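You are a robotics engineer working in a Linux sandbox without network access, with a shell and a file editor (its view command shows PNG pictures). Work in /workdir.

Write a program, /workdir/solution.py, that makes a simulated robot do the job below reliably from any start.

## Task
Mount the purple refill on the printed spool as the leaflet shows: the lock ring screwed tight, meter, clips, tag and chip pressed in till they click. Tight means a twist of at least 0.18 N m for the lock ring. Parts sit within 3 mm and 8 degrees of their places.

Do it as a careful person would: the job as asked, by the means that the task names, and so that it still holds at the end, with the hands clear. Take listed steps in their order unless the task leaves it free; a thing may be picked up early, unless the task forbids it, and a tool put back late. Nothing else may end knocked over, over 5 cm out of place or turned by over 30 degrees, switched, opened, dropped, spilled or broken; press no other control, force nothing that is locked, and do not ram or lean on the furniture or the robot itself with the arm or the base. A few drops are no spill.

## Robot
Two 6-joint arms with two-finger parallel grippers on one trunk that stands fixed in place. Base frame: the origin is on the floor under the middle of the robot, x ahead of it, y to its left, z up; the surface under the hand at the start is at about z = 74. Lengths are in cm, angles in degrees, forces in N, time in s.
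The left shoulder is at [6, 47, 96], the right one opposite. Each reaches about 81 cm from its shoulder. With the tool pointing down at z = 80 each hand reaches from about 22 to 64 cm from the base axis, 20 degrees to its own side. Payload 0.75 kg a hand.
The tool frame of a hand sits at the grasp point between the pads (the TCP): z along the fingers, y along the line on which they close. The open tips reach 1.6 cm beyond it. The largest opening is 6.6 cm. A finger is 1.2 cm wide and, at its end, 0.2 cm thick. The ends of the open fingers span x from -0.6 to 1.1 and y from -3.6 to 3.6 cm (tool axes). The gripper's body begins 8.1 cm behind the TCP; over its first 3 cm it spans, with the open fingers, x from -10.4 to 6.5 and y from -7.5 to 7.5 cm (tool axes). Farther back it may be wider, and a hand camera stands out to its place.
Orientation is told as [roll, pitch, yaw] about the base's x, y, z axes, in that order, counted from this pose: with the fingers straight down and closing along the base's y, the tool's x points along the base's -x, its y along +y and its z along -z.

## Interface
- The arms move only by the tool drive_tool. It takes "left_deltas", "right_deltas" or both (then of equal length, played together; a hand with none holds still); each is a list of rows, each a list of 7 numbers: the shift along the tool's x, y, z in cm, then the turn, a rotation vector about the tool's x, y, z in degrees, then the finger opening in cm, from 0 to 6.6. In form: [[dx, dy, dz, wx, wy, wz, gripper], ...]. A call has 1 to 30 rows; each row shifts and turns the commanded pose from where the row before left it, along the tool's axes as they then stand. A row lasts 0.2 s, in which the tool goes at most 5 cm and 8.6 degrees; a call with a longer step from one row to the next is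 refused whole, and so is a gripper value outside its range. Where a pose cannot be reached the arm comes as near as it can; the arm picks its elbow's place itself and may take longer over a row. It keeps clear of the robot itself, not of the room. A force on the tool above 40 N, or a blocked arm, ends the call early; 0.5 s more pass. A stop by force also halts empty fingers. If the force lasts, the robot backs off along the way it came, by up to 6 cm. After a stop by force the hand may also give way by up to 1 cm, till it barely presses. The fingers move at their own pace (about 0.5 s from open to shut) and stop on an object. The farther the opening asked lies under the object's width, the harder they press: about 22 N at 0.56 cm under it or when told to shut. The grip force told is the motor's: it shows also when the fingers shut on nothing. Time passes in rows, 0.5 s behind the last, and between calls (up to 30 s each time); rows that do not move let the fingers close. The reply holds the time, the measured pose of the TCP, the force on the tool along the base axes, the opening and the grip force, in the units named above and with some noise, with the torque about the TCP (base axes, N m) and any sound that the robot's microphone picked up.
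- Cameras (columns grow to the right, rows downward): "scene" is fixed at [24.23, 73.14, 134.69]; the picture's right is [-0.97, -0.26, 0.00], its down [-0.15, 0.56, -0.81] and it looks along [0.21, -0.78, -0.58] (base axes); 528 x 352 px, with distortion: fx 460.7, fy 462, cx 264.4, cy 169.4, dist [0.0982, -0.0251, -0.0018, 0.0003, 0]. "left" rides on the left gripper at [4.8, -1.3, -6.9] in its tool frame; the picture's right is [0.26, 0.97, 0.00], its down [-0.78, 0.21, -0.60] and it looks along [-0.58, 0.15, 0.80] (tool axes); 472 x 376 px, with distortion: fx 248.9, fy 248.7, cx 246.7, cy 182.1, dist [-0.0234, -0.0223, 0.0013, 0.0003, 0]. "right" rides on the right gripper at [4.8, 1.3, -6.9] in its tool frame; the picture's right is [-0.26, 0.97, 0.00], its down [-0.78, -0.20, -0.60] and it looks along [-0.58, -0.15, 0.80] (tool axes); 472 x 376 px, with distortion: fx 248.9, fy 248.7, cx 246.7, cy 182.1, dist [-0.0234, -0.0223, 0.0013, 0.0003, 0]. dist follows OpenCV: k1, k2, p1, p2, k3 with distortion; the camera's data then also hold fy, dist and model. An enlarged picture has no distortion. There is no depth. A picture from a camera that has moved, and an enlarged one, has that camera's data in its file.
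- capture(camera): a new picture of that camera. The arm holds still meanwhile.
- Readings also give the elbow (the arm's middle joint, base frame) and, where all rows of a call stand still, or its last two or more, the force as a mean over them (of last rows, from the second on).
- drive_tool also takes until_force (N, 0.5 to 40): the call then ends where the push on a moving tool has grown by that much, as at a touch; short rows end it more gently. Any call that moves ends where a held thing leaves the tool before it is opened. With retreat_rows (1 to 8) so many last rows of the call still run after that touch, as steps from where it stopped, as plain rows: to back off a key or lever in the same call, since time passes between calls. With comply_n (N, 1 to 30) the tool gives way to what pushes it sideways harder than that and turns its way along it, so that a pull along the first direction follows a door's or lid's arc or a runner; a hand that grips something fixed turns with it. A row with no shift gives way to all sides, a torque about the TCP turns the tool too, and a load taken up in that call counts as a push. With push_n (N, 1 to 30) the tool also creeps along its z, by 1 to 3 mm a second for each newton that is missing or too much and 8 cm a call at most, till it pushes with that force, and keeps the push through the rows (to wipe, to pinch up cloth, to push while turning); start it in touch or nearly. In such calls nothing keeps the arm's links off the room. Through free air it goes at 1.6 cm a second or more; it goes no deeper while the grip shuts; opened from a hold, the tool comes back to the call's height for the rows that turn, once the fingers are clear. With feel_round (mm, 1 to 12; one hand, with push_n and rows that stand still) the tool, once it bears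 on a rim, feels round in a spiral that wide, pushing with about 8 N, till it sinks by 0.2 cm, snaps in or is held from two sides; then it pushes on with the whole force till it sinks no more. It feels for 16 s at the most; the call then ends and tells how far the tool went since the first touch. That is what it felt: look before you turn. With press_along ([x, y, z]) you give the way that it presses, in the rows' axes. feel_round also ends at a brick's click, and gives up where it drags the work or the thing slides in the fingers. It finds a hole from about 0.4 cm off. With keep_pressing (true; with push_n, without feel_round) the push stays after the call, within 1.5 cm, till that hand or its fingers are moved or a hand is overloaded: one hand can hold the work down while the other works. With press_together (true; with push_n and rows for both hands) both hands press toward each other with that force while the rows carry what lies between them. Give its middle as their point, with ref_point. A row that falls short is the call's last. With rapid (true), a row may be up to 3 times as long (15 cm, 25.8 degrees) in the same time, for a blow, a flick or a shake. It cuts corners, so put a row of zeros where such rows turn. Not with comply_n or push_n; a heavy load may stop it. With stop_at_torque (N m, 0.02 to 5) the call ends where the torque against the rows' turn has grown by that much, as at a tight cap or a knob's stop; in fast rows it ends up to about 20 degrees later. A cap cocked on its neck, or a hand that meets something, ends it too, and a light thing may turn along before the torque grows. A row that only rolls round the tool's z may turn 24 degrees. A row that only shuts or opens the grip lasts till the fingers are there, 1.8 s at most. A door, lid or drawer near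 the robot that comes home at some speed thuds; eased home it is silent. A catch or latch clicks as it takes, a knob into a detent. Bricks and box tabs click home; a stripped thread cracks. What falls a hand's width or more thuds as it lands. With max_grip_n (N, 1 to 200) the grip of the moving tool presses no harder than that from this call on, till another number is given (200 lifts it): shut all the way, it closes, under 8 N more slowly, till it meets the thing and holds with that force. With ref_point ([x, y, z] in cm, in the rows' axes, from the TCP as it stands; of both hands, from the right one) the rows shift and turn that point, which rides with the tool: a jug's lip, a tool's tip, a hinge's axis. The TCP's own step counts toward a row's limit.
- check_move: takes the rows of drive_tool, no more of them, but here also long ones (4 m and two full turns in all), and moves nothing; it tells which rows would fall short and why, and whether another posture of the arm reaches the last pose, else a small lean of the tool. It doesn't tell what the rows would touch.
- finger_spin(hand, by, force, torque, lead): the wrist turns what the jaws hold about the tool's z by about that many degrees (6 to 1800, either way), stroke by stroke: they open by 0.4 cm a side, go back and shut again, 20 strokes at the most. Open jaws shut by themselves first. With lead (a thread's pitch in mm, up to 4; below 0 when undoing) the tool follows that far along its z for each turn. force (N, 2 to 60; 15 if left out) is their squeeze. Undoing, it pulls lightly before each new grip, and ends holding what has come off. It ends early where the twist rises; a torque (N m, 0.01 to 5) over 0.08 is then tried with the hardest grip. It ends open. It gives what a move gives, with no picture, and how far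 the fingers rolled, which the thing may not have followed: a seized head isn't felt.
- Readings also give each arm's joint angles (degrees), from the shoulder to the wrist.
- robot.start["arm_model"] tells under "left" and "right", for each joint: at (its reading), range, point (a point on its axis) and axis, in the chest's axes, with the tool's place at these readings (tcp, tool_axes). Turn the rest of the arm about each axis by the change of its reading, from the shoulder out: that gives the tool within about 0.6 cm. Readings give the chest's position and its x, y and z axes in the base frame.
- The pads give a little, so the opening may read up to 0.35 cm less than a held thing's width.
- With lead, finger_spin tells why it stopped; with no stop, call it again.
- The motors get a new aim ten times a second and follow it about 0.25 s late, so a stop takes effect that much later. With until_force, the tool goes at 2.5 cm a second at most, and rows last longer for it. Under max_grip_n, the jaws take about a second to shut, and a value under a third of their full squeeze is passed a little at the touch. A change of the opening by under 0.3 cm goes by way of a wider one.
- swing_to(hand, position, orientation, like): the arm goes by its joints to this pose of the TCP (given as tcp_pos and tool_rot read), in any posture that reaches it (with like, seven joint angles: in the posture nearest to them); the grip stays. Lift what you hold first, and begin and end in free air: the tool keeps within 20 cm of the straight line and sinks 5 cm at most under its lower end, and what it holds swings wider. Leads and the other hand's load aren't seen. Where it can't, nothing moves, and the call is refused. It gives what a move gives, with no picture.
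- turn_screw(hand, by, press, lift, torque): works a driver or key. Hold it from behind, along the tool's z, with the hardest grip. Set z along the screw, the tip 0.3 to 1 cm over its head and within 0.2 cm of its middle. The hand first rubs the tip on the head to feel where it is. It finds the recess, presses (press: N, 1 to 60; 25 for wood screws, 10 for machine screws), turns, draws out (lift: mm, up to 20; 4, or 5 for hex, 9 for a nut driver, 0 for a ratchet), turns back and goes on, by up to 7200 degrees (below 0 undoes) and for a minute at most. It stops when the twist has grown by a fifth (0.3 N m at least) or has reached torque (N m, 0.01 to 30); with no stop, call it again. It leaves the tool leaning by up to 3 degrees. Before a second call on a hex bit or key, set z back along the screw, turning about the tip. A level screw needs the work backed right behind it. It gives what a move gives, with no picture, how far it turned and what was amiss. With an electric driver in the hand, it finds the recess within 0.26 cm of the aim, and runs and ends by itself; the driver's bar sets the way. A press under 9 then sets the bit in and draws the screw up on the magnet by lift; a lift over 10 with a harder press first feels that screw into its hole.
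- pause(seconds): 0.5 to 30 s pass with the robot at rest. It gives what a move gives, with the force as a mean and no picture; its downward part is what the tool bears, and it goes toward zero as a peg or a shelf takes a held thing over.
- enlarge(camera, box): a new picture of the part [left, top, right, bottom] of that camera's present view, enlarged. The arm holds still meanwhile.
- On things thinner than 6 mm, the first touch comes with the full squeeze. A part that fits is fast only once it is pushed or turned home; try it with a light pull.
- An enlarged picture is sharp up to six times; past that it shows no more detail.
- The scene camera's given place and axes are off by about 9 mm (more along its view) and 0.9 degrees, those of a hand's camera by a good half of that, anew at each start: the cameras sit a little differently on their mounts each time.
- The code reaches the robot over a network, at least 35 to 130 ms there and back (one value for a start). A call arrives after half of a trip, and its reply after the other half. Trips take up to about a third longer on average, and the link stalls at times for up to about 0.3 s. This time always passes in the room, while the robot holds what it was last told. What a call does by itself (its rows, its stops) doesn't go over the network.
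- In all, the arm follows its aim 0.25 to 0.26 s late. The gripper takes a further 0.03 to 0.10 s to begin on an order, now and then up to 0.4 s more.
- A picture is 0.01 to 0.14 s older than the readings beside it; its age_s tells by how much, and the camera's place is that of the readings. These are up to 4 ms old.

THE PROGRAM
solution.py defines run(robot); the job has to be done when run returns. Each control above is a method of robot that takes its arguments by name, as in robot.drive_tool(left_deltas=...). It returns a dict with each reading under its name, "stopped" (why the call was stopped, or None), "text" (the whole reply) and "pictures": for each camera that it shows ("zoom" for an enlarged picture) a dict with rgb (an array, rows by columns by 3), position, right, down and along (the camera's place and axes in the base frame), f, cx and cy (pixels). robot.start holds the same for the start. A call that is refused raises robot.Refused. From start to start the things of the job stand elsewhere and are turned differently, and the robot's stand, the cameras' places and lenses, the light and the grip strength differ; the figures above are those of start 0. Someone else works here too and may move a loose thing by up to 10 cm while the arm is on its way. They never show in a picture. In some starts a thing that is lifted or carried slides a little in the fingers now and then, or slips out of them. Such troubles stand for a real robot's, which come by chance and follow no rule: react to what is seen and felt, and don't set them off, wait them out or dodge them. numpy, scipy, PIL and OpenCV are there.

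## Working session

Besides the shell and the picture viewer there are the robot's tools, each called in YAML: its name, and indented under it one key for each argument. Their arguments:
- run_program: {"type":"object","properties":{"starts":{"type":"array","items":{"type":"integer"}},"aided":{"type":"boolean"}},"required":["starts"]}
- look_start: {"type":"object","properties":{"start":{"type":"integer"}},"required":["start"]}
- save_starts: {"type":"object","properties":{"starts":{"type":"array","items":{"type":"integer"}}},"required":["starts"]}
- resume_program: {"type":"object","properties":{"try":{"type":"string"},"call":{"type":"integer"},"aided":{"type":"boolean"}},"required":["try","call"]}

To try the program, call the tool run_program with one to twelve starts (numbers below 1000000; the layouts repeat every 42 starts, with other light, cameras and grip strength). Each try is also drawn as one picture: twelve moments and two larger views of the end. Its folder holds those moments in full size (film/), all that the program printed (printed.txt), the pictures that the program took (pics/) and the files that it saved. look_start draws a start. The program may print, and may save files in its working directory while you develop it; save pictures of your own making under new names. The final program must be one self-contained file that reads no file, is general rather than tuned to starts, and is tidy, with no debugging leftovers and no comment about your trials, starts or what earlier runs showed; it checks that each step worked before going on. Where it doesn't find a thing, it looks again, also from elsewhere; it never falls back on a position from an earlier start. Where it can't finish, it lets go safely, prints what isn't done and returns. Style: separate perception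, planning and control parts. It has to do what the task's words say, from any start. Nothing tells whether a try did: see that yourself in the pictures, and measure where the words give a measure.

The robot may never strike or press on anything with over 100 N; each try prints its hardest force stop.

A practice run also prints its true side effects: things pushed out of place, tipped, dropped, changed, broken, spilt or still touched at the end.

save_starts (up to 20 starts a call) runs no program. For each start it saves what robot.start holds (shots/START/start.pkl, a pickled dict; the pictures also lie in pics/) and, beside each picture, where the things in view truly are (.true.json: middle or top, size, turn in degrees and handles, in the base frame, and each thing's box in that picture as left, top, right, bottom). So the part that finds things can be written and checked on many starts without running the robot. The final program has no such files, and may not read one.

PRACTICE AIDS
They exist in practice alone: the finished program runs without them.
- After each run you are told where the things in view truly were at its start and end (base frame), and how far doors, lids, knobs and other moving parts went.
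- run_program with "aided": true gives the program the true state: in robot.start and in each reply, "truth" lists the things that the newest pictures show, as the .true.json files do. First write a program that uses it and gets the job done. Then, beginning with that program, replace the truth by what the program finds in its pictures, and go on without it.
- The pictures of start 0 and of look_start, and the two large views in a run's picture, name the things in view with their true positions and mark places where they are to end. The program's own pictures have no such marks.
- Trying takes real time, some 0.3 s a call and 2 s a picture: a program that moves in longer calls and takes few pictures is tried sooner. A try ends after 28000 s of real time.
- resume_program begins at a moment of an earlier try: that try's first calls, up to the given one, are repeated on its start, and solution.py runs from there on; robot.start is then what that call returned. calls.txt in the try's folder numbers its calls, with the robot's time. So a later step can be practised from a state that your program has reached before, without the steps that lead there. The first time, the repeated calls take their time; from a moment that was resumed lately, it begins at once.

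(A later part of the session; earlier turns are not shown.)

```bash
cd /workdir && cat src/20_edges.py src/25_models.py
```

```text
# ======================================================================
# Perception: pictures, and fitting a part's edges to them.
# An edge is an array of rows (point, tangent) in the part's frame; its
# colour channel is brighter on the left of the tangent.
# ======================================================================

def pale(rgb):
    return rgb.min(-1)


def green(rgb):
    return rgb[..., 1] - (rgb[..., 0] + rgb[..., 2]) / 2


def warm(rgb):
    return rgb[..., 0] - rgb[..., 2]


def violet(rgb):
    return rgb[..., 2] - rgb[..., 1]


def grey(rgb):
    return pale(rgb) - np.maximum(violet(rgb), 0)


def dark(rgb):
    return -rgb[..., 1]


def black(rgb):
    return dark(rgb) - green(rgb)


def any_colour(rgb):
    """All three channels at once: an edge in them may step either way."""
    return rgb


class Picture:
    """An undistorted picture from a hand's camera, which the arm's calibration places."""

    def __init__(self, data, arm):
        self.rgb = data["rgb"].astype(np.float32)
        self.focal, self.centre = data["f"], np.array([data["cx"], data["cy"]])
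        self.size = np.array(self.rgb.shape[1::-1])
        self.arm, self.joints, self.opening = arm, arm.joints, arm.opening
        self.fingers, self.in_the_way, self.channels = (-1, 1), [], {}

    @property
    def camera(self):
        return self.arm.true_tool(self.joints) @ self.arm.mount

    def channel(self, colour):
        if colour not in self.channels:
            self.channels[colour] = cv2.GaussianBlur(colour(self.rgb), (0, 0), 0.8)
        return self.channels[colour]

    def pixels(self, points):
        """Where points given in the camera's frame show."""
        return points[..., :2] / np.maximum(points[..., 2:], 0.1) * self.focal + self.centre

    def project(self, points):
        return self.pixels(apply(inverse(self.camera), points))

    def ground(self, pixels, height):
        """Where the rays through these pixels meet a level plane."""
        camera, flat = self.camera, (np.asarray(pixels, float) - self.centre) / self.focal
        rays = np.concatenate([flat, np.ones_like(flat[..., :1])], -1) @ camera[:3, :3].T
        return camera[:3, 3] + rays * (height - camera[2, 3]) / np.minimum(rays[..., 2:], -1e-3)

    def holds(self, pixels, margin=3):
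        return ((pixels >= margin) & (pixels < self.size - margin)).all(-1)

    def hides(self, points):
        """Which points, given in the camera's frame, lie behind the fingers or a thing in the way."""
        hidden = np.zeros(len(points), bool)
        for side in self.fingers:
            frame = shift(y=-side * self.opening / 2) @ self.arm.mount
            hidden |= behind_faces(frame[:3, 3], apply(frame, points), FINGER_FACES * [1, side, 1, 1])
        for frame, body in self.in_the_way:
            hidden |= behind_body(frame[:3, 3], apply(frame, points), body, 0.06)
        return hidden

    def behind(self, things):
        """This picture, with these things taken to hide what lies behind them."""
        self.in_the_way = [(inverse(thing.place) @ self.camera, thing.part.body) for thing in things]
        return self


def camera_pose(data):
    return pose(orthonormal(np.transpose([data["right"], data["down"], data["along"]])), data["position"])


def behind_faces(eye, points, faces):
    """Which lines of sight pass through the convex body whose faces are rows (normal, offset)."""
    at_eye, at_points = faces[:, :3] @ eye - faces[:, 3], points @ faces[:, :3].T - faces[:, 3]
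    share = at_eye / (at_eye - at_points + 1e-9)
    enters = np.where(at_points < at_eye, share, 0).max(1)
    leaves = np.where(at_points > at_eye, share, 1).min(1)
    return np.maximum(enters, 0) < np.minimum(leaves, 1)


def behind_body(eye, points, body, margin):
    """Which lines of sight pass through a body made of tubes (inner radius, outer radius, foot, top)."""
    hidden, sight = np.zeros(len(points), bool), eye - points
    nearest = -(points[:, :2] * sight[:, :2]).sum(1) / ((sight[:, :2] ** 2).sum(1) + 1e-9)
    for inner, outer, foot, top in body:
        enters, leaves = np.sort(np.clip(([[foot - margin], [top + margin]] - points[:, 2]) / sight[:, 2], 0, 1), 0)
        radii = [np.hypot(*(points + share[:, None] * sight)[:, :2].T)
                 for share in (enters, leaves, np.clip(nearest, enters, leaves))]
        hidden |= (leaves > enters) & (radii[2] < outer + margin) & (np.maximum(*radii[:2]) > inner - margin)
    return hidden


def line(start, end, count=8):
    start, end = np.array(start, float), np.array(end, float)
    share = np.linspace(0.12, 0.88, count)[:, None]
    return np.c_[start + share * (end - start), np.tile((end - start) / np.linalg.norm(end - start), (count, 1))]


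def arc(radius, z, start=0, end=360, count=60):
    angle = np.radians(start + (np.arange(count) + 0.5) * (end - start) / count)
    cos, sin, level = np.cos(angle), np.sin(angle), np.zeros(count)
    return np.c_[radius * cos, radius * sin, level + z, -sin, cos, level]


def rectangle(half_x, half_y, z, count=8):
    corners = [(half_x * i, half_y * j, z) for i, j in ((-1, -1), (1, -1), (1, 1), (-1, 1))]
    return np.concatenate([line(corners[k - 1], corners[k], count) for k in range(4)])


def flipped(edge):
    return edge * [1, 1, 1, -1, -1, -1]


def placed(frame, edge):
    return np.c_[apply(frame, edge[:, :3]), edge[:, 3:] @ frame[:3, :3].T]


def facing(edge, eye):
    """Where the wall under a level edge faces the eye."""
    return (eye[0] - edge[:, 0]) * edge[:, 4] - (eye[1] - edge[:, 1]) * edge[:, 3] > 0


def edges_in_view(picture, shape, seen):
    """For a shape at the pose `seen` in the camera's frame: channel, points, pixels and normals of its edges."""
    eye = inverse(seen)[:3, 3]
    for colour, edge in shape.edges(eye):
        points = apply(seen, edge[:, :3])
        pixels = picture.pixels(points)
        along = picture.pixels(points + 0.01 * edge[:, 3:] @ seen[:3, :3].T) - pixels
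        normals = np.c_[along[:, 1], -along[:, 0]] / (np.linalg.norm(along, axis=1)[:, None] + 1e-12)
        keep = picture.holds(pixels) & ~picture.hides(points) & ~behind_body(eye, edge[:, :3], shape.body[1:], -0.08)
        if keep.any():
            yield colour, edge[keep, :3], pixels[keep], normals[keep]


def find_edges(image, pixels, normals, reach):
    """How far along each normal the image steps up most, and by how much."""
    offsets = np.arange(-reach - 1.5, reach + 1.51, 0.5)
    profile = 0
    for side in (-2, 0, 2):
        grid = pixels[:, None] + offsets[:, None] * normals[:, None] + side * normals[:, None, ::-1] * [1, -1]
        profile = profile + cv2.remap(image, grid.astype(np.float32), None, cv2.INTER_LINEAR,
                                      borderMode=cv2.BORDER_REPLICATE) / 3
    slope, offsets = profile[:, 2:] - profile[:, :-2], offsets[1:-1]
    if image.ndim == 3:
        slope = np.linalg.norm(slope, axis=2)
    best = np.argmax((slope * np.exp(-0.5 * (offsets / reach) ** 2))[:, 1:-1], 1) + 1
    before, peak, after = (slope[np.arange(len(best)), best + k] for k in (-1, 0, 1))
    fine = 0.25 * np.clip((before - after) / (before - 2 * peak + after - 1e-9), -1, 1)
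    return offsets[best] + fine, np.where((peak >= before) & (peak >= after), peak, 0)


@dataclass
class Fit:
    place: np.ndarray
    support: float           # the share of the edges in view that the picture bears out
    coverage: float          # the share of the edges that are in view


def coverage(picture, shape, place):
    seen = inverse(picture.camera) @ place
    total = sum(len(edge) for _, edge in shape.edges(inverse(seen)[:3, 3]))
    return sum(len(points) for _, points, _, _ in edges_in_view(picture, shape, seen)) / total


def refine(picture, shape, guess, spread, reaches=(0.3, 0.15, 0.08, 0.05, 0.05)):
    """Fit a shape's pose to its edges, looking as far as `reaches` for each.

    `spread` is the doubt about the guess: cm along and degrees about the shape's axes.
    """
    stiffness = 1 / np.r_[spread[:3], np.radians(spread[3:])] ** 2
    camera, estimate, support = inverse(picture.camera), guess, 0.0
    for reach in reaches:
        rows, misses, scales, total = [], [], [], 0
        seen = camera @ estimate
        for colour, points, pixels, normals in edges_in_view(picture, shape, seen):
            inside = apply(seen, points)
            span = max(2.0, reach * picture.focal / inside[:, 2].mean())
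            miss, strength = find_edges(picture.channel(colour), pixels, normals, span)
            pull = np.c_[normals, -(normals * inside[:, :2]).sum(1) / inside[:, 2]] @ seen[:3, :3]
            pull *= picture.focal / inside[:, 2:]
            found = strength > EDGE_STRENGTH
            rows.append(np.c_[pull, np.cross(points, pull)][found])
            misses.append(miss[found])
            scales.append(np.full(found.sum(), max(0.5, span / 5)))
            total += len(points)
        if total < 8:
            return Fit(guess, 0.0, 0.0)
        rows, misses, scales = map(np.concatenate, (rows, misses, scales))
        drift, step = to_twist(inverse(guess) @ estimate), np.zeros(6)
        for _ in range(6):
            weights = 0.1 / (scales ** 2 + (misses - rows @ step) ** 2)
            step = np.linalg.solve(rows.T * weights @ rows + np.diag(stiffness),
                                   rows.T * weights @ misses - stiffness * drift)
        estimate = estimate @ from_twist(step)
        support = (np.abs(misses - rows @ step) < 2.5 * scales).sum() / total
    return Fit(estimate, support, coverage(picture, shape, estimate))


def search(picture, shape, guess, reach, turns=(np.eye(4),), scales=(1,)):
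    """Of these turns and distances, the pose within `reach` across the view whose edges lie best on the picture's."""
    camera = picture.camera
    start = inverse(camera) @ guess
    cell = max(2.0, reach * picture.focal / start[2, 3] / 22)
    half = int(reach * picture.focal / start[2, 3] / cell) + 1
    windows, best, most = {}, guess, 0.0
    for turned in turns:
        for scale in scales:
            seen = pose(start[:3, :3], start[:3, 3] * scale) @ turned
            score = np.zeros((2 * half + 1, 2 * half + 1))
            for colour, _, pixels, normals in edges_in_view(picture, shape, seen):
                if colour not in windows:
                    windows[colour] = slope_windows(picture.channel(colour), cell, half)
                column, row = np.round((pixels + 0.5) / cell - 0.5).astype(int).T
                directions = (normals @ [1, -1j]) ** (2 if colour is any_colour else 1)
                score += np.tensordot(directions.astype(np.complex64), windows[colour][row, column], 1).real
            if score.max() > most:
                row, column = np.unravel_index(score.argmax(), score.shape)
                seen[:2, 3] += np.array([column - half, row - half]) * cell * seen[2, 3] / picture.focal
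                best, most = camera @ seen, score.max()
    return best


def slope_windows(image, cell, half):
    """For each cell of the shrunk image, the slopes around it as complex numbers; squared if they may go either way."""
    small = cv2.resize(cv2.GaussianBlur(image, (0, 0), 0.7 * cell), None, fx=1 / cell, fy=1 / cell,
                       interpolation=cv2.INTER_AREA)
    slopes, weak = np.gradient(small, axis=1) + 1j * np.gradient(small, axis=0), 1.5 * EDGE_STRENGTH
    if image.ndim == 3:
        slopes = (slopes ** 2).sum(2) / ((np.abs(slopes) ** 2).sum(2) + weak ** 2)
    else:
        slopes /= np.hypot(np.abs(slopes), weak)
    slopes = np.pad(slopes.astype(np.complex64), (half, half + 1))
    return np.lib.stride_tricks.sliding_window_view(slopes, (2 * half + 1, 2 * half + 1))


# ======================================================================
# Perception: the parts' shapes.
# ======================================================================

@dataclass(frozen=True, eq=False)
class Grip:
    """Where the fingertips take a part: at these headings, this far above its foot and beside its axis."""
    headings: tuple
    width: float
    height: float
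    offset: float = 0.0
    steepest: float = 55


@dataclass(frozen=True, eq=False)
class Mark:
    """Seen from above at this height, one circle is richer in a colour than another, by this contrast at least."""
    colour: Callable
    height: float
    rich: float
    poor: float
    contrast: float


@dataclass(frozen=True, eq=False)
class Part:
    name: str
    edges: Callable          # the eye's place -> [(colour channel, edge)]
    body: tuple = ()         # tubes (inner radius, outer radius, foot, top); all but the first may hide its edges
    symmetry: int = 360      # the turn after which it looks the same; 0 if it is round
    mark: Mark = None
    grips: tuple = ()

    @property
    def radius(self):
        return max(tube[1] for tube in self.body)

    @property
    def height(self):
        return max(tube[3] for tube in self.body)


def plate_edges():
    z, edges = PLATE_HEIGHT, [arc(PLATE_RADIUS, PLATE_HEIGHT, count=90)]
    for start, end in ((-22, 22), (38, 72), (108, 142), (158, 202), (218, 245), (295, 322)):
        edges += [flipped(arc(5.57, z, start, end, 8)), arc(3.39, z, start + 5, end - 5, 5)]
    for angle, half in ((30, 0.6), (90, 1.1), (150, 0.6), (210, 0.6), (270, 1.8), (330, 0.6)):
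        sides = np.r_[line([3.45, -half, z], [5.2, -half, z]), line([5.2, half, z], [3.45, half, z])]
        edges.append(placed(turn("z", angle), sides))
    return np.concatenate(edges)


def hub_edges():
    """The plate, and the top of the neck; on its far side the thread's crest makes the outline."""
    z, plate = HUB_HEIGHT, plate_edges()
    slot = [line([1.95, 0.53, z], [2.13, 0.53, z], 7), line([2.13, -0.53, z], [1.95, -0.53, z], 7)]
    bore = [placed(turn("z", angle), line([1.97, 0.55, z], [1.97, -0.55, z], 3)) for angle in range(30, 360, 30)]
    rim, crest = arc(2.19, z, 17, 343, 44), arc(2.28, z - 0.12, 17, 343, 80)
    return lambda eye: [(pale, plate), (grey, np.concatenate([near_side(rim, eye), far_side(crest, eye), *slot, *bore]))]


def lobed_edge(z, count=96):
    edge = arc(1, z, count=count)
    angle = 12 * np.arctan2(edge[:, 1], edge[:, 0])[:, None]
    outward, along = edge[:, :3] * [1, 1, 0], edge[:, 3:]
    return np.c_[outward * (2.88 + 0.082 * np.cos(angle)) + [0, 0, z], along - 0.34 * np.sin(angle) * outward]


def fixed_edges(*edges):
    return lambda eye: edges


def block_edges(top_colour, side_colour, half_x, half_y, top, foot):
    upper, lower = rectangle(half_x, half_y, top, 12), rectangle(half_x, half_y, foot, 12)
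    return lambda eye: [(top_colour, far_side(upper, eye)), (any_colour, near_side(upper, eye)),
                        (side_colour, near_side(lower, eye))]


def near_side(edge, eye):
    return edge[facing(edge, eye)]


def far_side(edge, eye):
    return edge[~facing(edge, eye)]


def coil_edges(eye):
    return [(violet, far_side(arc(5.79, 4.13, count=90), eye)), (warm, np.r_[arc(3.0, 4.13), flipped(arc(2.69, 4.13))])]


def pod_edges(eye):
    return [(pale, np.r_[arc(1.85, 5.57), near_side(arc(1.85, 0.1), eye)])]


def meter_edges(eye):
    return [(pale, rectangle(1.3, 0.7, 1.73, 14)), (black, far_side(arc(2.23, 1.64, count=80), eye))]


def against_anything(part):
    """The part's shape for any light and background: its edges may step either way."""
    return replace(part, edges=lambda eye: [(any_colour, edge) for _, edge in part.edges(eye)])


def fingertips(opening):
    """The inner edges of both fingertips, about the middle between them."""
    y = opening / 2
    edge = np.r_[line([-1.2, -y - 0.19, -2], [-0.5, -y, 0], 20), line([-0.5, -y, 0], [0.5, -y, 0], 20)]
    return Part("fingers", fixed_edges((dark, np.r_[edge, flipped(edge * [1, -1, 1, 1, -1, 1])])))


ANY_WAY, ALONG, ACROSS = tuple(range(0, 360, 15)), (0, 180), (90, 270)
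PLATE_MARK = Mark(pale, PLATE_HEIGHT, 6.3, 7.7, 0.2)

HUB = Part("hub", hub_edges(),
           ((0, PLATE_RADIUS, 0, PLATE_HEIGHT), (1.9, 2.53, 0, SHOULDER_HEIGHT), (2.0, 2.2, 0, HUB_HEIGHT)),
           360, PLATE_MARK, (Grip(tuple(h for h in ANY_WAY if abs(wrap(h - 90, 180)) > 35), 4.45, 5.4),))
COIL = Part("coil", coil_edges, ((2.7, 5.8, 0, 4.2),), 0, Mark(violet, 4.13, 4.3, 2.0, 0.45),
            (Grip(ANY_WAY, 3.1, 3.2, 4.25, 33), Grip(ANY_WAY, 3.1, 3.2, -4.25, 33)))
FLANGE = Part("flange", fixed_edges((pale, np.r_[plate_edges(), arc(2.87, 1.09, 15, 345),
                                                 flipped(arc(2.345, 1.09, 15, 345))])),
              ((2.35, PLATE_RADIUS, 0, PLATE_HEIGHT), (2.35, 2.87, 0, 1.15)),
              360, PLATE_MARK, (Grip(tuple(h for h in ANY_WAY if abs(wrap(h, 180)) > 35), 5.75, 0.5),))
RING = Part("lock ring", fixed_edges((warm, np.r_[lobed_edge(1.17), flipped(arc(2.31, 1.12))])),
            ((2.3, 2.85, 0, 1.2),), 30, Mark(warm, 1.15, 2.6, 1.0, 0.4), (Grip(ANY_WAY[::2], 5.9, 0.4),))
POD = Part("pod", pod_edges, ((0, 1.85, 0, 5.7),), 0, Mark(pale, 5.6, 1.2, 2.5, 0.35), (Grip(ANY_WAY, 3.7, 4.6),))
METER = Part("meter", meter_edges, ((0, 2.25, 0, 1.7),), 180, Mark(pale, 1.7, 0.45, 1.85, 0.4),
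             (Grip(ANY_WAY, 4.5, 1.15),))
CLIP = Part("clip", block_edges(green, green, 0.595, 0.99, 1.27, 0), ((0, 1.1, 0, 1.3),), 180,
            Mark(green, 1.2, 0.45, 2.0, 0.21), (Grip(ALONG, 2.0, 0.5), Grip(ACROSS, 1.2, 0.5)))
TAG = Part("tag", block_edges(pale, any_colour, 1.3, 0.7, 1.21, 0.1), ((0, 1.4, 0, 1.2),), 180,
           Mark(pale, 1.2, 0.45, 2.0, 0.45), (Grip(ALONG, 1.4, 0.6), Grip(ACROSS, 2.6, 0.6)))
CHIP = Part("chip", block_edges(violet, violet, 0.7, 0.7, 1.19, 0.08), ((0, 0.9, 0, 1.2),), 90,
            Mark(violet, 1.2, 0.35, 2.0, 0.35), (Grip(ALONG + ACROSS, 1.4, 0.6),))
LOOK_ALIKE = {HUB: FLANGE, FLANGE: HUB, METER: TAG, TAG: METER}


@dataclass(frozen=True, eq=False)
class Seat:
    """Where a part belongs on another. It meets that one `entry` over the seat and is let go `end` over it."""
    part: Part
    base: Part
    origin: tuple
    entry: float
    end: float = 0.0
    clicks: bool = False

    def poses(self):
        return [upright(*self.origin, yaw) for yaw in range(0, 360, self.part.symmetry or 15)]


SEATS = (
    Seat(COIL, HUB, (0, 0, PLATE_HEIGHT), 6.75, 3.8),
    Seat(FLANGE, HUB, (0, 0, SHOULDER_HEIGHT), 2.5, -0.1),
    Seat(RING, HUB, (0, 0, SHOULDER_HEIGHT + RING_DOWN), 1.25, 0.7),
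    Seat(POD, HUB, (0, 0, 0.4), 6.7, 2.4),
    Seat(METER, FLANGE, (0, 0, 1.65), 0.85, clicks=True),
    Seat(CLIP, FLANGE, (6.29, 0, 0.39), 0.53, clicks=True),
    Seat(CLIP, FLANGE, (-6.29, 0, 0.39), 0.53, clicks=True),
    Seat(TAG, FLANGE, (0, -4.57, 0.42), 0.4, clicks=True),
    Seat(CHIP, FLANGE, (0, 4.59, 0.42), 0.4, clicks=True),
)


@dataclass(eq=False)
class Thing:
    part: Part
    place: np.ndarray = None     # where it was last seen
    level: float = 0.0           # how far over the table its foot is
    sure: bool = False           # whether it can be taken to be still there
    handled: bool = False        # whether it has been in the fingers, so that it may lie askew

    @property
    def middle(self):
        return apply(self.place, [0, 0, self.part.height / 2])
```

```bash
cd /workdir && cat src/27_finding.py src/30_calibration.py src/40_planning.py
```

```text
# ======================================================================
# Perception: finding the parts and the mat.
# ======================================================================

CELL = 0.25
GRID = np.dstack(np.meshgrid(np.arange(14, 78, CELL), np.arange(-42, 64, CELL), indexing="ij"))


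def from_above(picture, height):
    """The picture's logarithmic colours laid out on the grid at this height, and which cells it shows."""
    points = apply(inverse(picture.camera), np.dstack([GRID, np.full(GRID.shape[:2], height)]))
    pixels = picture.pixels(points)
    colours = np.log(cv2.GaussianBlur(picture.rgb, (0, 0), 0.8) + 10)
    laid = cv2.remap(colours, pixels.astype(np.float32), None, cv2.INTER_LINEAR, borderMode=cv2.BORDER_REPLICATE)
    return cv2.GaussianBlur(laid, (0, 0), 0.8), picture.holds(pixels)


def on_circle(image, radius):
    """For each cell, the values on a circle round it."""
    steps = np.round(arc(radius / CELL, 0, count=12)[:, :2]).astype(int)
    return np.array([np.roll(image, step, (0, 1)) for step in steps])


def spots_of(picture, mark, foot, faint):
    """The points that show a mark on a part with its foot at this height, the clearest first.

    A faint mark need only show weakly, or to some sides, as on a part that lies off the mat.
    """
    laid, shown = from_above(picture, foot + mark.height)
    rich, poor = (on_circle(mark.colour(laid), radius) / mark.contrast for radius in (mark.rich, mark.poor))
    contrast = shown * (3 * np.tanh(rich - poor).mean(0) if faint else np.sort(rich, 0)[3] - np.sort(poor, 0)[10])
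    peaks = (contrast > 1) & (contrast == cv2.dilate(contrast, np.ones((13, 13))))
    points = np.c_[GRID[peaks], np.full(peaks.sum(), foot + mark.height)][np.argsort(-contrast[peaks])]
    return points[~picture.hides(apply(inverse(picture.camera), points))]


def ground_in(picture, table):
    """The cells in which the picture shows the green of the mat, and those in which it shows bare wood."""
    laid, shown = from_above(picture, table)
    return shown & [laid[..., 1] - np.maximum(laid[..., 0], laid[..., 2]) > 0.15, warm(laid) > 0.6]


def whole_mat(cells):
    """The convex patch round the largest piece of these cells."""
    cells = cv2.morphologyEx(cells.astype(np.uint8), cv2.MORPH_OPEN, np.ones((3, 3)))
    outlines = cv2.findContours(cells, cv2.RETR_EXTERNAL, cv2.CHAIN_APPROX_SIMPLE)[0]
    return cv2.fillConvexPoly(np.zeros_like(cells), cv2.convexHull(max(outlines, key=cv2.contourArea)), 1)


def free_depth(mat, wood):
    """For each y along the mat, the x up to which the table behind it is bare."""
    bare = cv2.morphologyEx(mat | wood, cv2.MORPH_CLOSE, np.ones((5, 5))) | np.maximum.accumulate(mat[::-1])[::-1]
    columns = np.flatnonzero(mat.any(0))[16:-16]
    depth = (GRID[..., 0] * np.cumprod(bare, 0)).max(0)[columns]
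    return GRID[0, columns, 1], cv2.erode(depth, np.ones((21, 1))).ravel() - 0.5


def doubt(part, across, height, lean, yaw):
    """How far a fit may move a part from its guess; a round part keeps its yaw."""
    return [across, across, height, lean, lean, yaw if part.symmetry else 0.01]


def yaw_turns(part, swing, step=5):
    swing = min(swing, part.symmetry / 2) // step * step
    return [turn("z", yaw) for yaw in np.arange(-swing, swing + 1, step)]


def stood_up(picture, part, place, foot):
    """The upright pose with its foot at this height that shows in the picture where this one does."""
    top = picture.ground(picture.project(apply(place, [0, 0, part.mark.height])), foot + part.mark.height)
    return upright(*top[:2], foot, yaw_of(place))


def find_upright(picture, part, guess, foot, reach, swing):
    """Fit a part that stands at a known height, within this distance and yaw of the guess."""
    place = upright(*guess[:2, 3], foot, yaw_of(guess))
    scales = (0.92, 0.96, 1, 1.04, 1.08) if reach > 2 else (1,)
    place = stood_up(picture, part, search(picture, part, place, reach, yaw_turns(part, swing), scales), foot)
    place = stood_up(picture, part, search(picture, part, place, 0.3, yaw_turns(part, min(swing, 4), 2)), foot)
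    return refine(picture, part, place, doubt(part, 0.5, 0.2, 0.5, np.clip(swing, 0.5, 5)))


def find_free(picture, part, guess, reach, swing):
    """Fit a part whose height and lean are in doubt as well."""
    place = search(picture, part, guess, reach, yaw_turns(part, swing))
    place = search(picture, part, place, reach, yaw_turns(part, 6, 3), np.arange(0.88, 1.13, 0.03))
    return refine(picture, part, place, doubt(part, 1, 1, 5, 5))


def find_leaning(picture, part, guess):
    """Fit a part that has fallen near the guess and is propped up on something."""
    fits, spread, reaches = [], doubt(part, 1, 1, 8, 5), (0.5, 0.3, 0.2, 0.12, 0.08, 0.05, 0.05)
    for lean, side in product((7, 17), range(0, 360, 60)):
        propped = shift(z=part.radius * np.sin(np.radians(lean))) @ turn("z", side) @ turn("x", lean) @ turn("z", -side)
        fits.append(refine(picture, part, search(picture, part, guess @ propped, 2.0, yaw_turns(part, 180)), spread, reaches))
    return find_free(picture, part, max(fits, key=lambda fit: fit.support).place, 0.5, 180)


def find_held(picture, part, tool, hold):
    """Fit a part in the fingers. It keeps its hold unless it has clearly slid or swung there."""
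    shape, spread, fine = against_anything(part), doubt(part, 0.1, 0.1, 2, 2), (0.1, 0.05, 0.05)
    best = refine(picture, shape, tool @ hold, spread, fine)
    needed = max(best.support + 0.15, 0.45)
    for swing in range(-24, 25, 4) if best.support < 0.75 else ():
        swung = tool @ shift(*TIP) @ turn("y", swing) @ shift(*-TIP) @ hold
        slides = [inverse(swung) @ shift(z=-drop) @ swung for drop in np.arange(-0.5, 1.1, 0.1)]
        guess = search(picture, shape, swung, 0.08 * part.radius, slides)
        fit = refine(picture, shape, guess, spread, (0.05 * part.radius,) + fine)
        if fit.support - abs(swing) / 150 > needed:
            best, needed = fit, fit.support - abs(swing) / 150
    return best


# ======================================================================
# Perception: calibrating joints and hand cameras from what the cameras see.
# ======================================================================

def fit_mount(arm, picture):
    """Where the camera sits on the hand, from a picture of the fingertips, and how well that fits."""
    picture.fingers, shape = (), fingertips(picture.opening)
    tips = search(picture, shape, arm.tool @ shift(*TIP), 1.2, scales=np.arange(0.84, 1.17, 0.02))
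    fit = refine(picture, shape, tips, [0.3, 0.3, 0.3, 0.3, 0.3, 0.6], (0.15, 0.08, 0.04, 0.03, 0.03))
    return shift(*TIP) @ inverse(fit.place) @ picture.camera, fit.support


class Calibration:
    """Joint offsets and camera mounts under which all sightings of the level plates agree."""

    ARM_SPREAD = np.r_[np.radians([1, 1, 1, 2.5, 2.5, 2.5]), [0.08] * 3, [0.6] * 3, np.radians([0.5] * 3)]
    SIGHTING_SPREAD = np.r_[0.04, 0.04, 0.04, np.radians([0.2, 0.2, 0.12])]
    MOUNT_SPREAD = np.r_[0.01, 0.01, 0.02, np.radians([0.5, 0.5, 0.2])]

    def __init__(self, arms):
        self.arms, self.table = arms, TABLE
        self.sightings, self.mounts, self.landmarks = [], [], {}

    def add_mount(self, arm, mount):
        self.mounts.append((arm, mount))

    def add_sighting(self, picture, landmark, place):
        self.sightings.append((picture.arm, picture.joints, landmark, inverse(picture.camera) @ place))
        self.landmarks.setdefault(landmark, np.r_[place[:2, 3], yaw_of(place)])

    def place_of(self, landmark):
        x, y, yaw = self.landmarks[landmark]
        return upright(x, y, self.table, yaw)

    def error_of(self, sighting):
        arm, joints, landmark, seen = sighting
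        return difference(arm.true_tool(joints) @ arm.mount @ seen, self.place_of(landmark)) / self.SIGHTING_SPREAD

    def is_sound(self, arm):
        """Whether this arm has sightings enough, and nearly all of them agree."""
        agree = [np.abs(self.error_of(sighting)).max() < 6 for sighting in self.sightings if sighting[0] is arm]
        return sum(agree) >= max(5, 0.75 * len(agree)) and any(owner is arm for owner, _ in self.mounts)

    def solve(self):
        values = np.concatenate([arm.corrections for arm in self.arms] + [[self.table], *self.landmarks.values()])
        for tolerance in (np.inf, np.inf, 6, 4, 3):
            misfit = self._misfit(values)
            slopes = np.transpose([self._misfit(values + 1e-4 * unit) - misfit for unit in np.eye(len(values))]) / 1e-4
            weights = 1 / np.sqrt(1 + (misfit / tolerance) ** 2)
            values = values - np.linalg.lstsq(slopes * weights[:, None], misfit * weights, rcond=None)[0]
        self._misfit(values)

    def _misfit(self, values):
        misfit = []
        for arm in self.arms:
            arm.correct(values[:15])
            misfit.append(values[:15] / self.ARM_SPREAD)
            values = values[15:]
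        self.table = values[0]
        self.landmarks = dict(zip(self.landmarks, values[1:].reshape(-1, 3)))
        misfit.append([(self.table - TABLE) / 0.1])
        for arm, mount in self.mounts:
            misfit.append(to_twist(shift(*-TIP) @ arm.mount @ inverse(mount) @ shift(*TIP)) / self.MOUNT_SPREAD)
        return np.concatenate(misfit + [self.error_of(sighting) for sighting in self.sightings])


# ======================================================================
# Planning: where the spool is put together, which hand takes a part how,
# from where it looks, and on what way it goes.
# ======================================================================

def hand_points(opening, camera):
    """Points on the outside of the hand, in the tool's frame: (fingers, body and camera)."""
    fingers = [[x, side * (opening / 2 + y), TIP[2] - back]
               for back in (0, 0.8, 1.6, 2.5, 3.5, 5, 7) for side in (-1, 1)
               for x, y in ((-0.3 - 0.35 * back, 0.1 * back), (0.7 + 0.23 * back, 0.15 + 0.36 * back),
                            (-0.3 - 0.1 * back, 0.15 + 0.36 * back), (0.7 + 0.23 * back, 0))]
    body = [[x, y, -8.1] for x in np.linspace(-10.4, 6.5, 7) for y in np.linspace(-7.5, 7.5, 6)]
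    body += [[x, y, z] for x in (-10.4, 6.5) for y in (-7.5, 0, 7.5) for z in (-11, -16)]
    lens = apply(camera, [[x, y, z] for x in (-2, 0, 2) for y in (-2, 2) for z in (0, -2.3)])
    return np.array(fingers), np.r_[body, lens]


def moved_points(poses, points):
    return np.einsum("nij,mj->nmi", poses[:, :3, :3], points) + poses[:, None, :3, 3]


def strain(arm, tools):
    """How awkward these tool poses are for the arm: 0 for easy, infinite for out of reach."""
    wrist = tools[:, :3, 3] - Chain.WRIST * tools[:, :3, 2] - arm.chain.shoulder
    span = np.linalg.norm(wrist, axis=1)
    azimuth = np.arctan2(wrist[:, 1], wrist[:, 0])
    slope = np.arcsin(wrist[:, 2] / span) - np.arccos(np.clip(span / FULL_SPAN, 0, 1))
    forearm = np.c_[np.cos(slope) * np.cos(azimuth), np.cos(slope) * np.sin(azimuth), np.sin(slope)]
    hinge = np.cross(forearm, tools[:, :3, 2])
    hinge /= np.linalg.norm(hinge, axis=1)[:, None]
    bend = np.degrees(np.arccos((forearm * tools[:, :3, 2]).sum(1)))
    roll = np.degrees(np.arccos(np.clip((hinge * tools[:, :3, 1]).sum(1), -1, 1)))
    level = hinge[:, 1] * np.cos(azimuth) - hinge[:, 0] * np.sin(azimuth)
    possible = (span < FULL_SPAN - 1.6) & (span > 22) & (bend > 14) & (bend < 116) & (roll < 160) & (level > 0.2)
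    cost = (np.maximum(span - 52, 0) / 4) ** 2 + (roll / 150) ** 4 + (np.maximum(32 - bend, 0) / 8) ** 2
    return np.where(possible, cost, np.inf)


def drawn_in(arm, tool):
    """The tool pose, drawn level toward the shoulder if the arm is too short for it."""
    wrist = arm.chain.to_wrist(tool)
    share = np.sqrt((FULL_SPAN - 1.5) ** 2 - wrist[2] ** 2) / np.hypot(*wrist[:2])
    return shift(*wrist[:2] * min(share - 1, 0)) @ tool


def outward(arm, point):
    """The heading from the shoulder to a point."""
    return np.degrees(np.arctan2(*(point - arm.chain.shoulder)[1::-1]))


class Layout:
    """What is known of the table: the parts, the spool made of them, the mat, and the leaflet behind it."""

    def __init__(self):
        self.table = TABLE
        self.hub = Thing(HUB)
        self.spool, self.loose = [self.hub], [Thing(seat.part) for seat in SEATS]
        self.site, self.shunned = None, []
        self.spots, self.room = np.zeros((0, 2)), np.zeros(0)
        self.far_edge = [0], [NEAREST_LEAFLET]

    @property
    def things(self):
        return [thing for thing in self.spool + self.loose if thing.place is not None]

    @property
    def lying(self):
        return [thing for thing in self.loose if thing.place is not None]

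    def mounted(self, *parts):
        """The last of these parts that went on the spool."""
        return [thing for thing in self.spool if thing.part in parts][-1]

    def move(self, thing, place):
        """Note a thing's place; all that is on the spool moves with its large parts."""
        if thing in self.spool[:3] and thing.place is not None:
            change = place @ inverse(thing.place)
            for other in self.spool:
                other.place, other.sure = change @ other.place, True
        thing.place, thing.sure = place, True

    def doubt_all(self):
        for thing in self.things:
            thing.sure = False

    def set_ground(self, mat_cells, wood_cells):
        mat = whole_mat(mat_cells)
        room = cv2.distanceTransform(mat, cv2.DIST_L2, 5)[::4, ::4] * CELL
        self.spots, self.room = GRID[::4, ::4][room > 0], room[room > 0]
        self.far_edge = free_depth(mat, wood_cells)

    def clearance(self, points, without=()):
        """The distance from each point to the nearest part, the leaflet or the robot's trunk."""
        x, y, z = np.moveaxis(points, -1, 0)
        distance = np.minimum(x - TRUNK_FRONT, np.interp(y, *self.far_edge) + LEAFLET_SLOPE * (z - self.table) - x)
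        for thing in self.things:
            if thing not in without:
                local = apply(inverse(thing.place), points)
                radius = np.hypot(local[..., 0], local[..., 1])
                for _, outer, foot, top in thing.part.body:
                    beyond = np.maximum(local[..., 2] - top, foot - local[..., 2])
                    distance = np.minimum(distance, np.maximum(radius - outer, beyond))
        return distance

    def crowding(self, arm, tools, opening, held=None):
        """How near the hand comes to things at these poses: 0 for well clear, infinite for touching."""
        fingers, body = (moved_points(tools, points) for points in hand_points(opening, arm.mount))
        room = np.minimum(self.clearance(body).min(1), body[..., 2].min(1) - self.table) - 0.5
        room = np.minimum(room, 4 * self.clearance(fingers, [held]).min(1))
        cost = np.where(room > 0.2, (np.maximum(2 - room, 0)) ** 2, np.inf)
        for owner, tool, penalty in self.shunned:
            if owner is arm:
                cost[np.abs((tools - tool) * [5, 5, 5, 1]).max((1, 2)) < 1] += penalty
        return cost

    def free_spots(self, thing):
        """Spots on the mat where this thing can be set down, and how much room there is to spare."""
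        room = self.room + 1
        for other in self.things:
            if other is not thing:
                room = np.minimum(room, np.hypot(*(self.spots - other.place[:2, 3]).T) - other.part.radius)
        if thing is not self.hub and self.site is not None:
            room = np.minimum(room, np.hypot(*(self.spots - self.site).T) - PLATE_RADIUS - 1.5)
        spare = room - thing.part.radius
        return self.spots[spare > 1.2], spare[spare > 1.2]

    def in_the_way(self, site):
        return [thing for thing in self.lying
                if np.hypot(*(thing.place[:2, 3] - site)) < PLATE_RADIUS + thing.part.radius + 1.5]


def choose_site(layout, arms):
    """Where the spool is best put together: in easy reach, with little to clear away or to pass from hand to hand."""
    sites = np.r_[[layout.hub.place[:2, 3]], layout.spots[layout.room > PLATE_RADIUS + 0.3]]
    reaches = np.array([np.hypot(*(sites - arm.chain.shoulder[:2]).T) for arm in arms])
    cost = (np.maximum(reaches.min(0) - 46, 0) / 5) ** 2 + 100 * (reaches.min(0) > 55)
    cost += (np.maximum(37 - sites[:, 0], 0) / 2) ** 2 + 2 * (np.arange(len(sites)) > 0)
    cost += np.maximum(sites[:, 0] + 10 - np.interp(sites[:, 1], *layout.far_edge), 0) ** 2
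    for thing in layout.lying:
        radius = thing.part.radius
        apart = np.hypot(*(sites - thing.place[:2, 3]).T) - PLATE_RADIUS - radius
        cost += np.where(apart < 1.5, 1.5 + 0.2 * radius ** 2, 0.3 * np.maximum(3.5 - apart, 0))
        takers = np.array([np.hypot(*(thing.middle - arm.chain.shoulder)[:2]) < 63 for arm in arms])
        cost += ~((reaches < 60) & takers[:, None]).any(0) * (0.5 + 0.2 * radius)
    return sites[cost.argmin()]


def opening_for(grip):
    return min(grip.width + 1.3, WIDE_OPEN)


def grasp_pose(part, grip, heading, tilt):
    """The tool's pose in the part's frame; a tilted finger keeps its lower corner at the grip's height."""
    forward = min(part.height - grip.height, 1.2) / 2 * np.tan(np.radians(tilt))
    tips = shift(forward, grip.offset, grip.height + 0.5 * abs(np.sin(np.radians(tilt))))
    return turn("z", heading) @ tips @ tool_down(0, tilt) @ shift(*-TIP)


@dataclass
class Transfer:
    """One hand's way of taking a thing and bringing it to a place."""
    arm: "Arm"
    grip: Grip
    grasp: np.ndarray
    goal: np.ndarray
    final: bool = True


class Planner:
    """Weighs all grasps of one thing, for both hands."""

    TILTS = (0, 10, -10, 18, -18, 26, -26, 33, -33, 40, 47, 54)
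    RELAY_COST = 5.0

    def __init__(self, layout, arms, thing):
        self.layout, self.arms, self.thing = layout, arms, thing
        choices = [(grip, heading, tilt) for grip in thing.part.grips for heading in grip.headings
                   for tilt in self.TILTS if abs(tilt) <= grip.steepest]
        self.grips = [grip for grip, _, _ in choices]
        self.tilts = np.array([tilt for _, _, tilt in choices])
        self.slant = (self.tilts / 18) ** 2 + 0.3 * (self.tilts < 0)
        self.grasps = np.array([grasp_pose(thing.part, *choice) for choice in choices])
        self.picking = {arm: self.cost(arm, thing.place) + self.slant for arm in arms}

    def reaching(self, arm, place, rise=4):
        tools = place @ self.grasps
        return np.maximum(strain(arm, tools), 0.5 * strain(arm, shift(z=rise) @ tools))

    def cost(self, arm, place, rise=4):
        cost = self.reaching(arm, place, rise)
        for grip in self.thing.part.grips:
            chosen = np.isfinite(cost) & [other is grip for other in self.grips]
            if chosen.any():
                cost[chosen] += self.layout.crowding(arm, place @ self.grasps[chosen], opening_for(grip), self.thing)
        return cost

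    def plan(self, goals, rise, steepest):
        """The next transfer toward one of the goals: straight there, or to a spot where it is taken anew."""
        best, least, onward = None, np.inf, {}
        for arm in self.arms:
            costs = np.array([self.cost(arm, goal, rise) for goal in goals])
            onward[arm] = np.where(np.abs(self.tilts) <= steepest, costs.min(0) + self.slant, np.inf)
            total = self.picking[arm] + onward[arm]
            k = total.argmin()
            if total[k] < least:
                best, least = Transfer(arm, self.grips[k], self.grasps[k], goals[costs[:, k].argmin()]), total[k]
        if least > self.RELAY_COST:
            relay, cost = self.relay(onward)
            if cost + self.RELAY_COST < least:
                return relay
        return best

    def relay(self, onward):
        """The best transfer to a free spot from which the hands go on at these costs, and the cost of it all."""
        spots, spare = self.layout.free_spots(self.thing)
        symmetry = self.thing.part.symmetry
        places = [(upright(*spot, self.layout.table, yaw), np.maximum(3 - room, 0))
                  for spot, room in zip(spots, spare) if not (spot % (2 if len(spots) < 600 else 3)).any()
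                  for yaw in range(0, symmetry or 1, 90 if symmetry > 180 else 30)]

        def both_legs(place, narrow, weigh):
            costs = {arm: weigh(arm, place) for arm in self.arms}
            arm = min(self.arms, key=lambda arm: (self.picking[arm] + costs[arm]).min())
            first = self.picking[arm] + costs[arm]
            second = min((onward[other] + costs[other] + self.slant).min() for other in self.arms)
            k = first.argmin()
            cost = first[k] + second + narrow + gap(place, self.thing.place) / 30
            return Transfer(arm, self.grips[k], self.grasps[k], place, False), cost

        places.sort(key=lambda entry: both_legs(*entry, self.reaching)[1])
        options = [both_legs(*entry, self.cost) for entry in places[:60]]
        return min([(None, np.inf)] + options, key=lambda option: option[1])


def view_of(layout, arm, tool, thing):
    """The share of a thing's edges that the hand's camera would see from this tool pose."""
    picture = Picture(arm.lens, arm)
    picture.joints = arm.joints_for(tool)
    return coverage(picture.behind([other for other in layout.things if other is not thing]), thing.part, thing.place)


def choose_view(layout, arm, thing, heading):
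    """A tool pose from which the camera sees a thing well, looking along about this heading; None if there is none."""
    options = [(side, tilt, extra) for side in (*(heading + np.arange(0, 360, 45)), outward(arm, thing.middle))
               for tilt in (0, 10, 20, 30, 40, -12, -24) for extra in (0, 4, 9)]
    tools = np.array([arm.viewpoint(thing.middle, 15 + thing.part.radius + extra, tool_down(side, tilt))
                      for side, tilt, extra in options])
    cost = strain(arm, tools) + layout.crowding(arm, shift(z=-1.5) @ tools, arm.grip)
    cost += [abs(wrap(side - heading)) / 90 + (tilt / 20) ** 2 + extra / 9 for side, tilt, extra in options]
    for k in np.argsort(cost)[:20]:
        cost[k] -= 100 + 6 * view_of(layout, arm, tools[k], thing) if np.isfinite(cost[k]) else 0
    return tools[cost.argmin()] if np.isfinite(cost.min()) else None


def choose_peek(layout, arm, hover, held, base):
    """A tool pose beside the hovering one from which the camera sees the base past the held thing."""
    hold, place = inverse(arm.tool) @ held.place, held.place
    tools = np.array([shift(*step[:2]) @ hover for step in np.r_[arc(5, 0, count=8), arc(9, 0, count=12)]])
    cost = strain(arm, tools) / 20 + layout.crowding(arm, tools, arm.opening, held)
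    for k in np.flatnonzero(np.isfinite(cost)):
        held.place = tools[k] @ hold
        cost[k] += gap(tools[k], arm.tool) / 200 - view_of(layout, arm, tools[k], base)
    held.place = place
    return tools[cost.argmin()] if np.isfinite(cost.min()) else hover


def way(layout, arm, goal, held=None):
    """Tool poses that lead to the goal with hand and load clear of things. A load is kept as low as can be."""
    start, count = arm.tool, 24
    points = np.concatenate(hand_points(max(arm.opening, arm.grip), arm.mount))
    lowest = min(start[2, 3], goal[2, 3])
    if held:
        radius = held.part.radius
        foot = np.concatenate([arc(share * radius, 0, count=16)[:, :3] for share in (0.1, 0.6, 1)])
        points = np.r_[points, apply(inverse(start) @ held.place, foot)]
    elif gap(start, goal) > 8:
        lowest = max(lowest, layout.table + HUB_HEIGHT + 4)
    line, levels = arm.between(start, goal, count), lowest + np.arange(16)
    paths = np.array([[drawn_in(arm, shift(z=level - tool[2, 3]) @ tool) for tool in line] for level in levels])
    swept = moved_points(paths.reshape(-1, 4, 4), points)
    room = np.minimum(layout.clearance(swept, [held]).min(1), swept[..., 2].min(1) - layout.table)
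    needed = np.minimum(room, 1.4).reshape(len(levels), -1).round(1).argmax(0)
    level = needed.max()
    if not held:
        return [drawn_in(arm, shift(z=max(levels[level] - end[2, 3], 0)) @ end) for end in (start, goal)] + [goal]
    splits = [(needed[:k + 1].max(), k, needed[k:].max()) for k in range(count + 1)]
    first, k, second = min(splits, key=lambda split: split[0] * split[1] + split[2] * (count - split[1]))
    if abs(first - second) < 3:
        return [paths[level, 0], paths[level, -1], goal]
    return [paths[first, 0], paths[first, k], paths[second, k], paths[second, -1], goal]


def choose_rest(layout, arm, held, otherwise):
    """The nearest free place where the hand can set down what it holds."""
    spots, _ = layout.free_spots(held)
    places = np.array([upright(*spot, layout.table, yaw_of(held.place)) for spot in spots]).reshape(-1, 4, 4)
    tools = places @ inverse(held.place) @ arm.tool
    cost = strain(arm, tools) + layout.crowding(arm, tools, WIDE_OPEN, held)
    cost += np.hypot(*(spots - held.place[:2, 3]).T) / 5
    return places[cost.argmin()] if np.isfinite(cost).any() else otherwise
```

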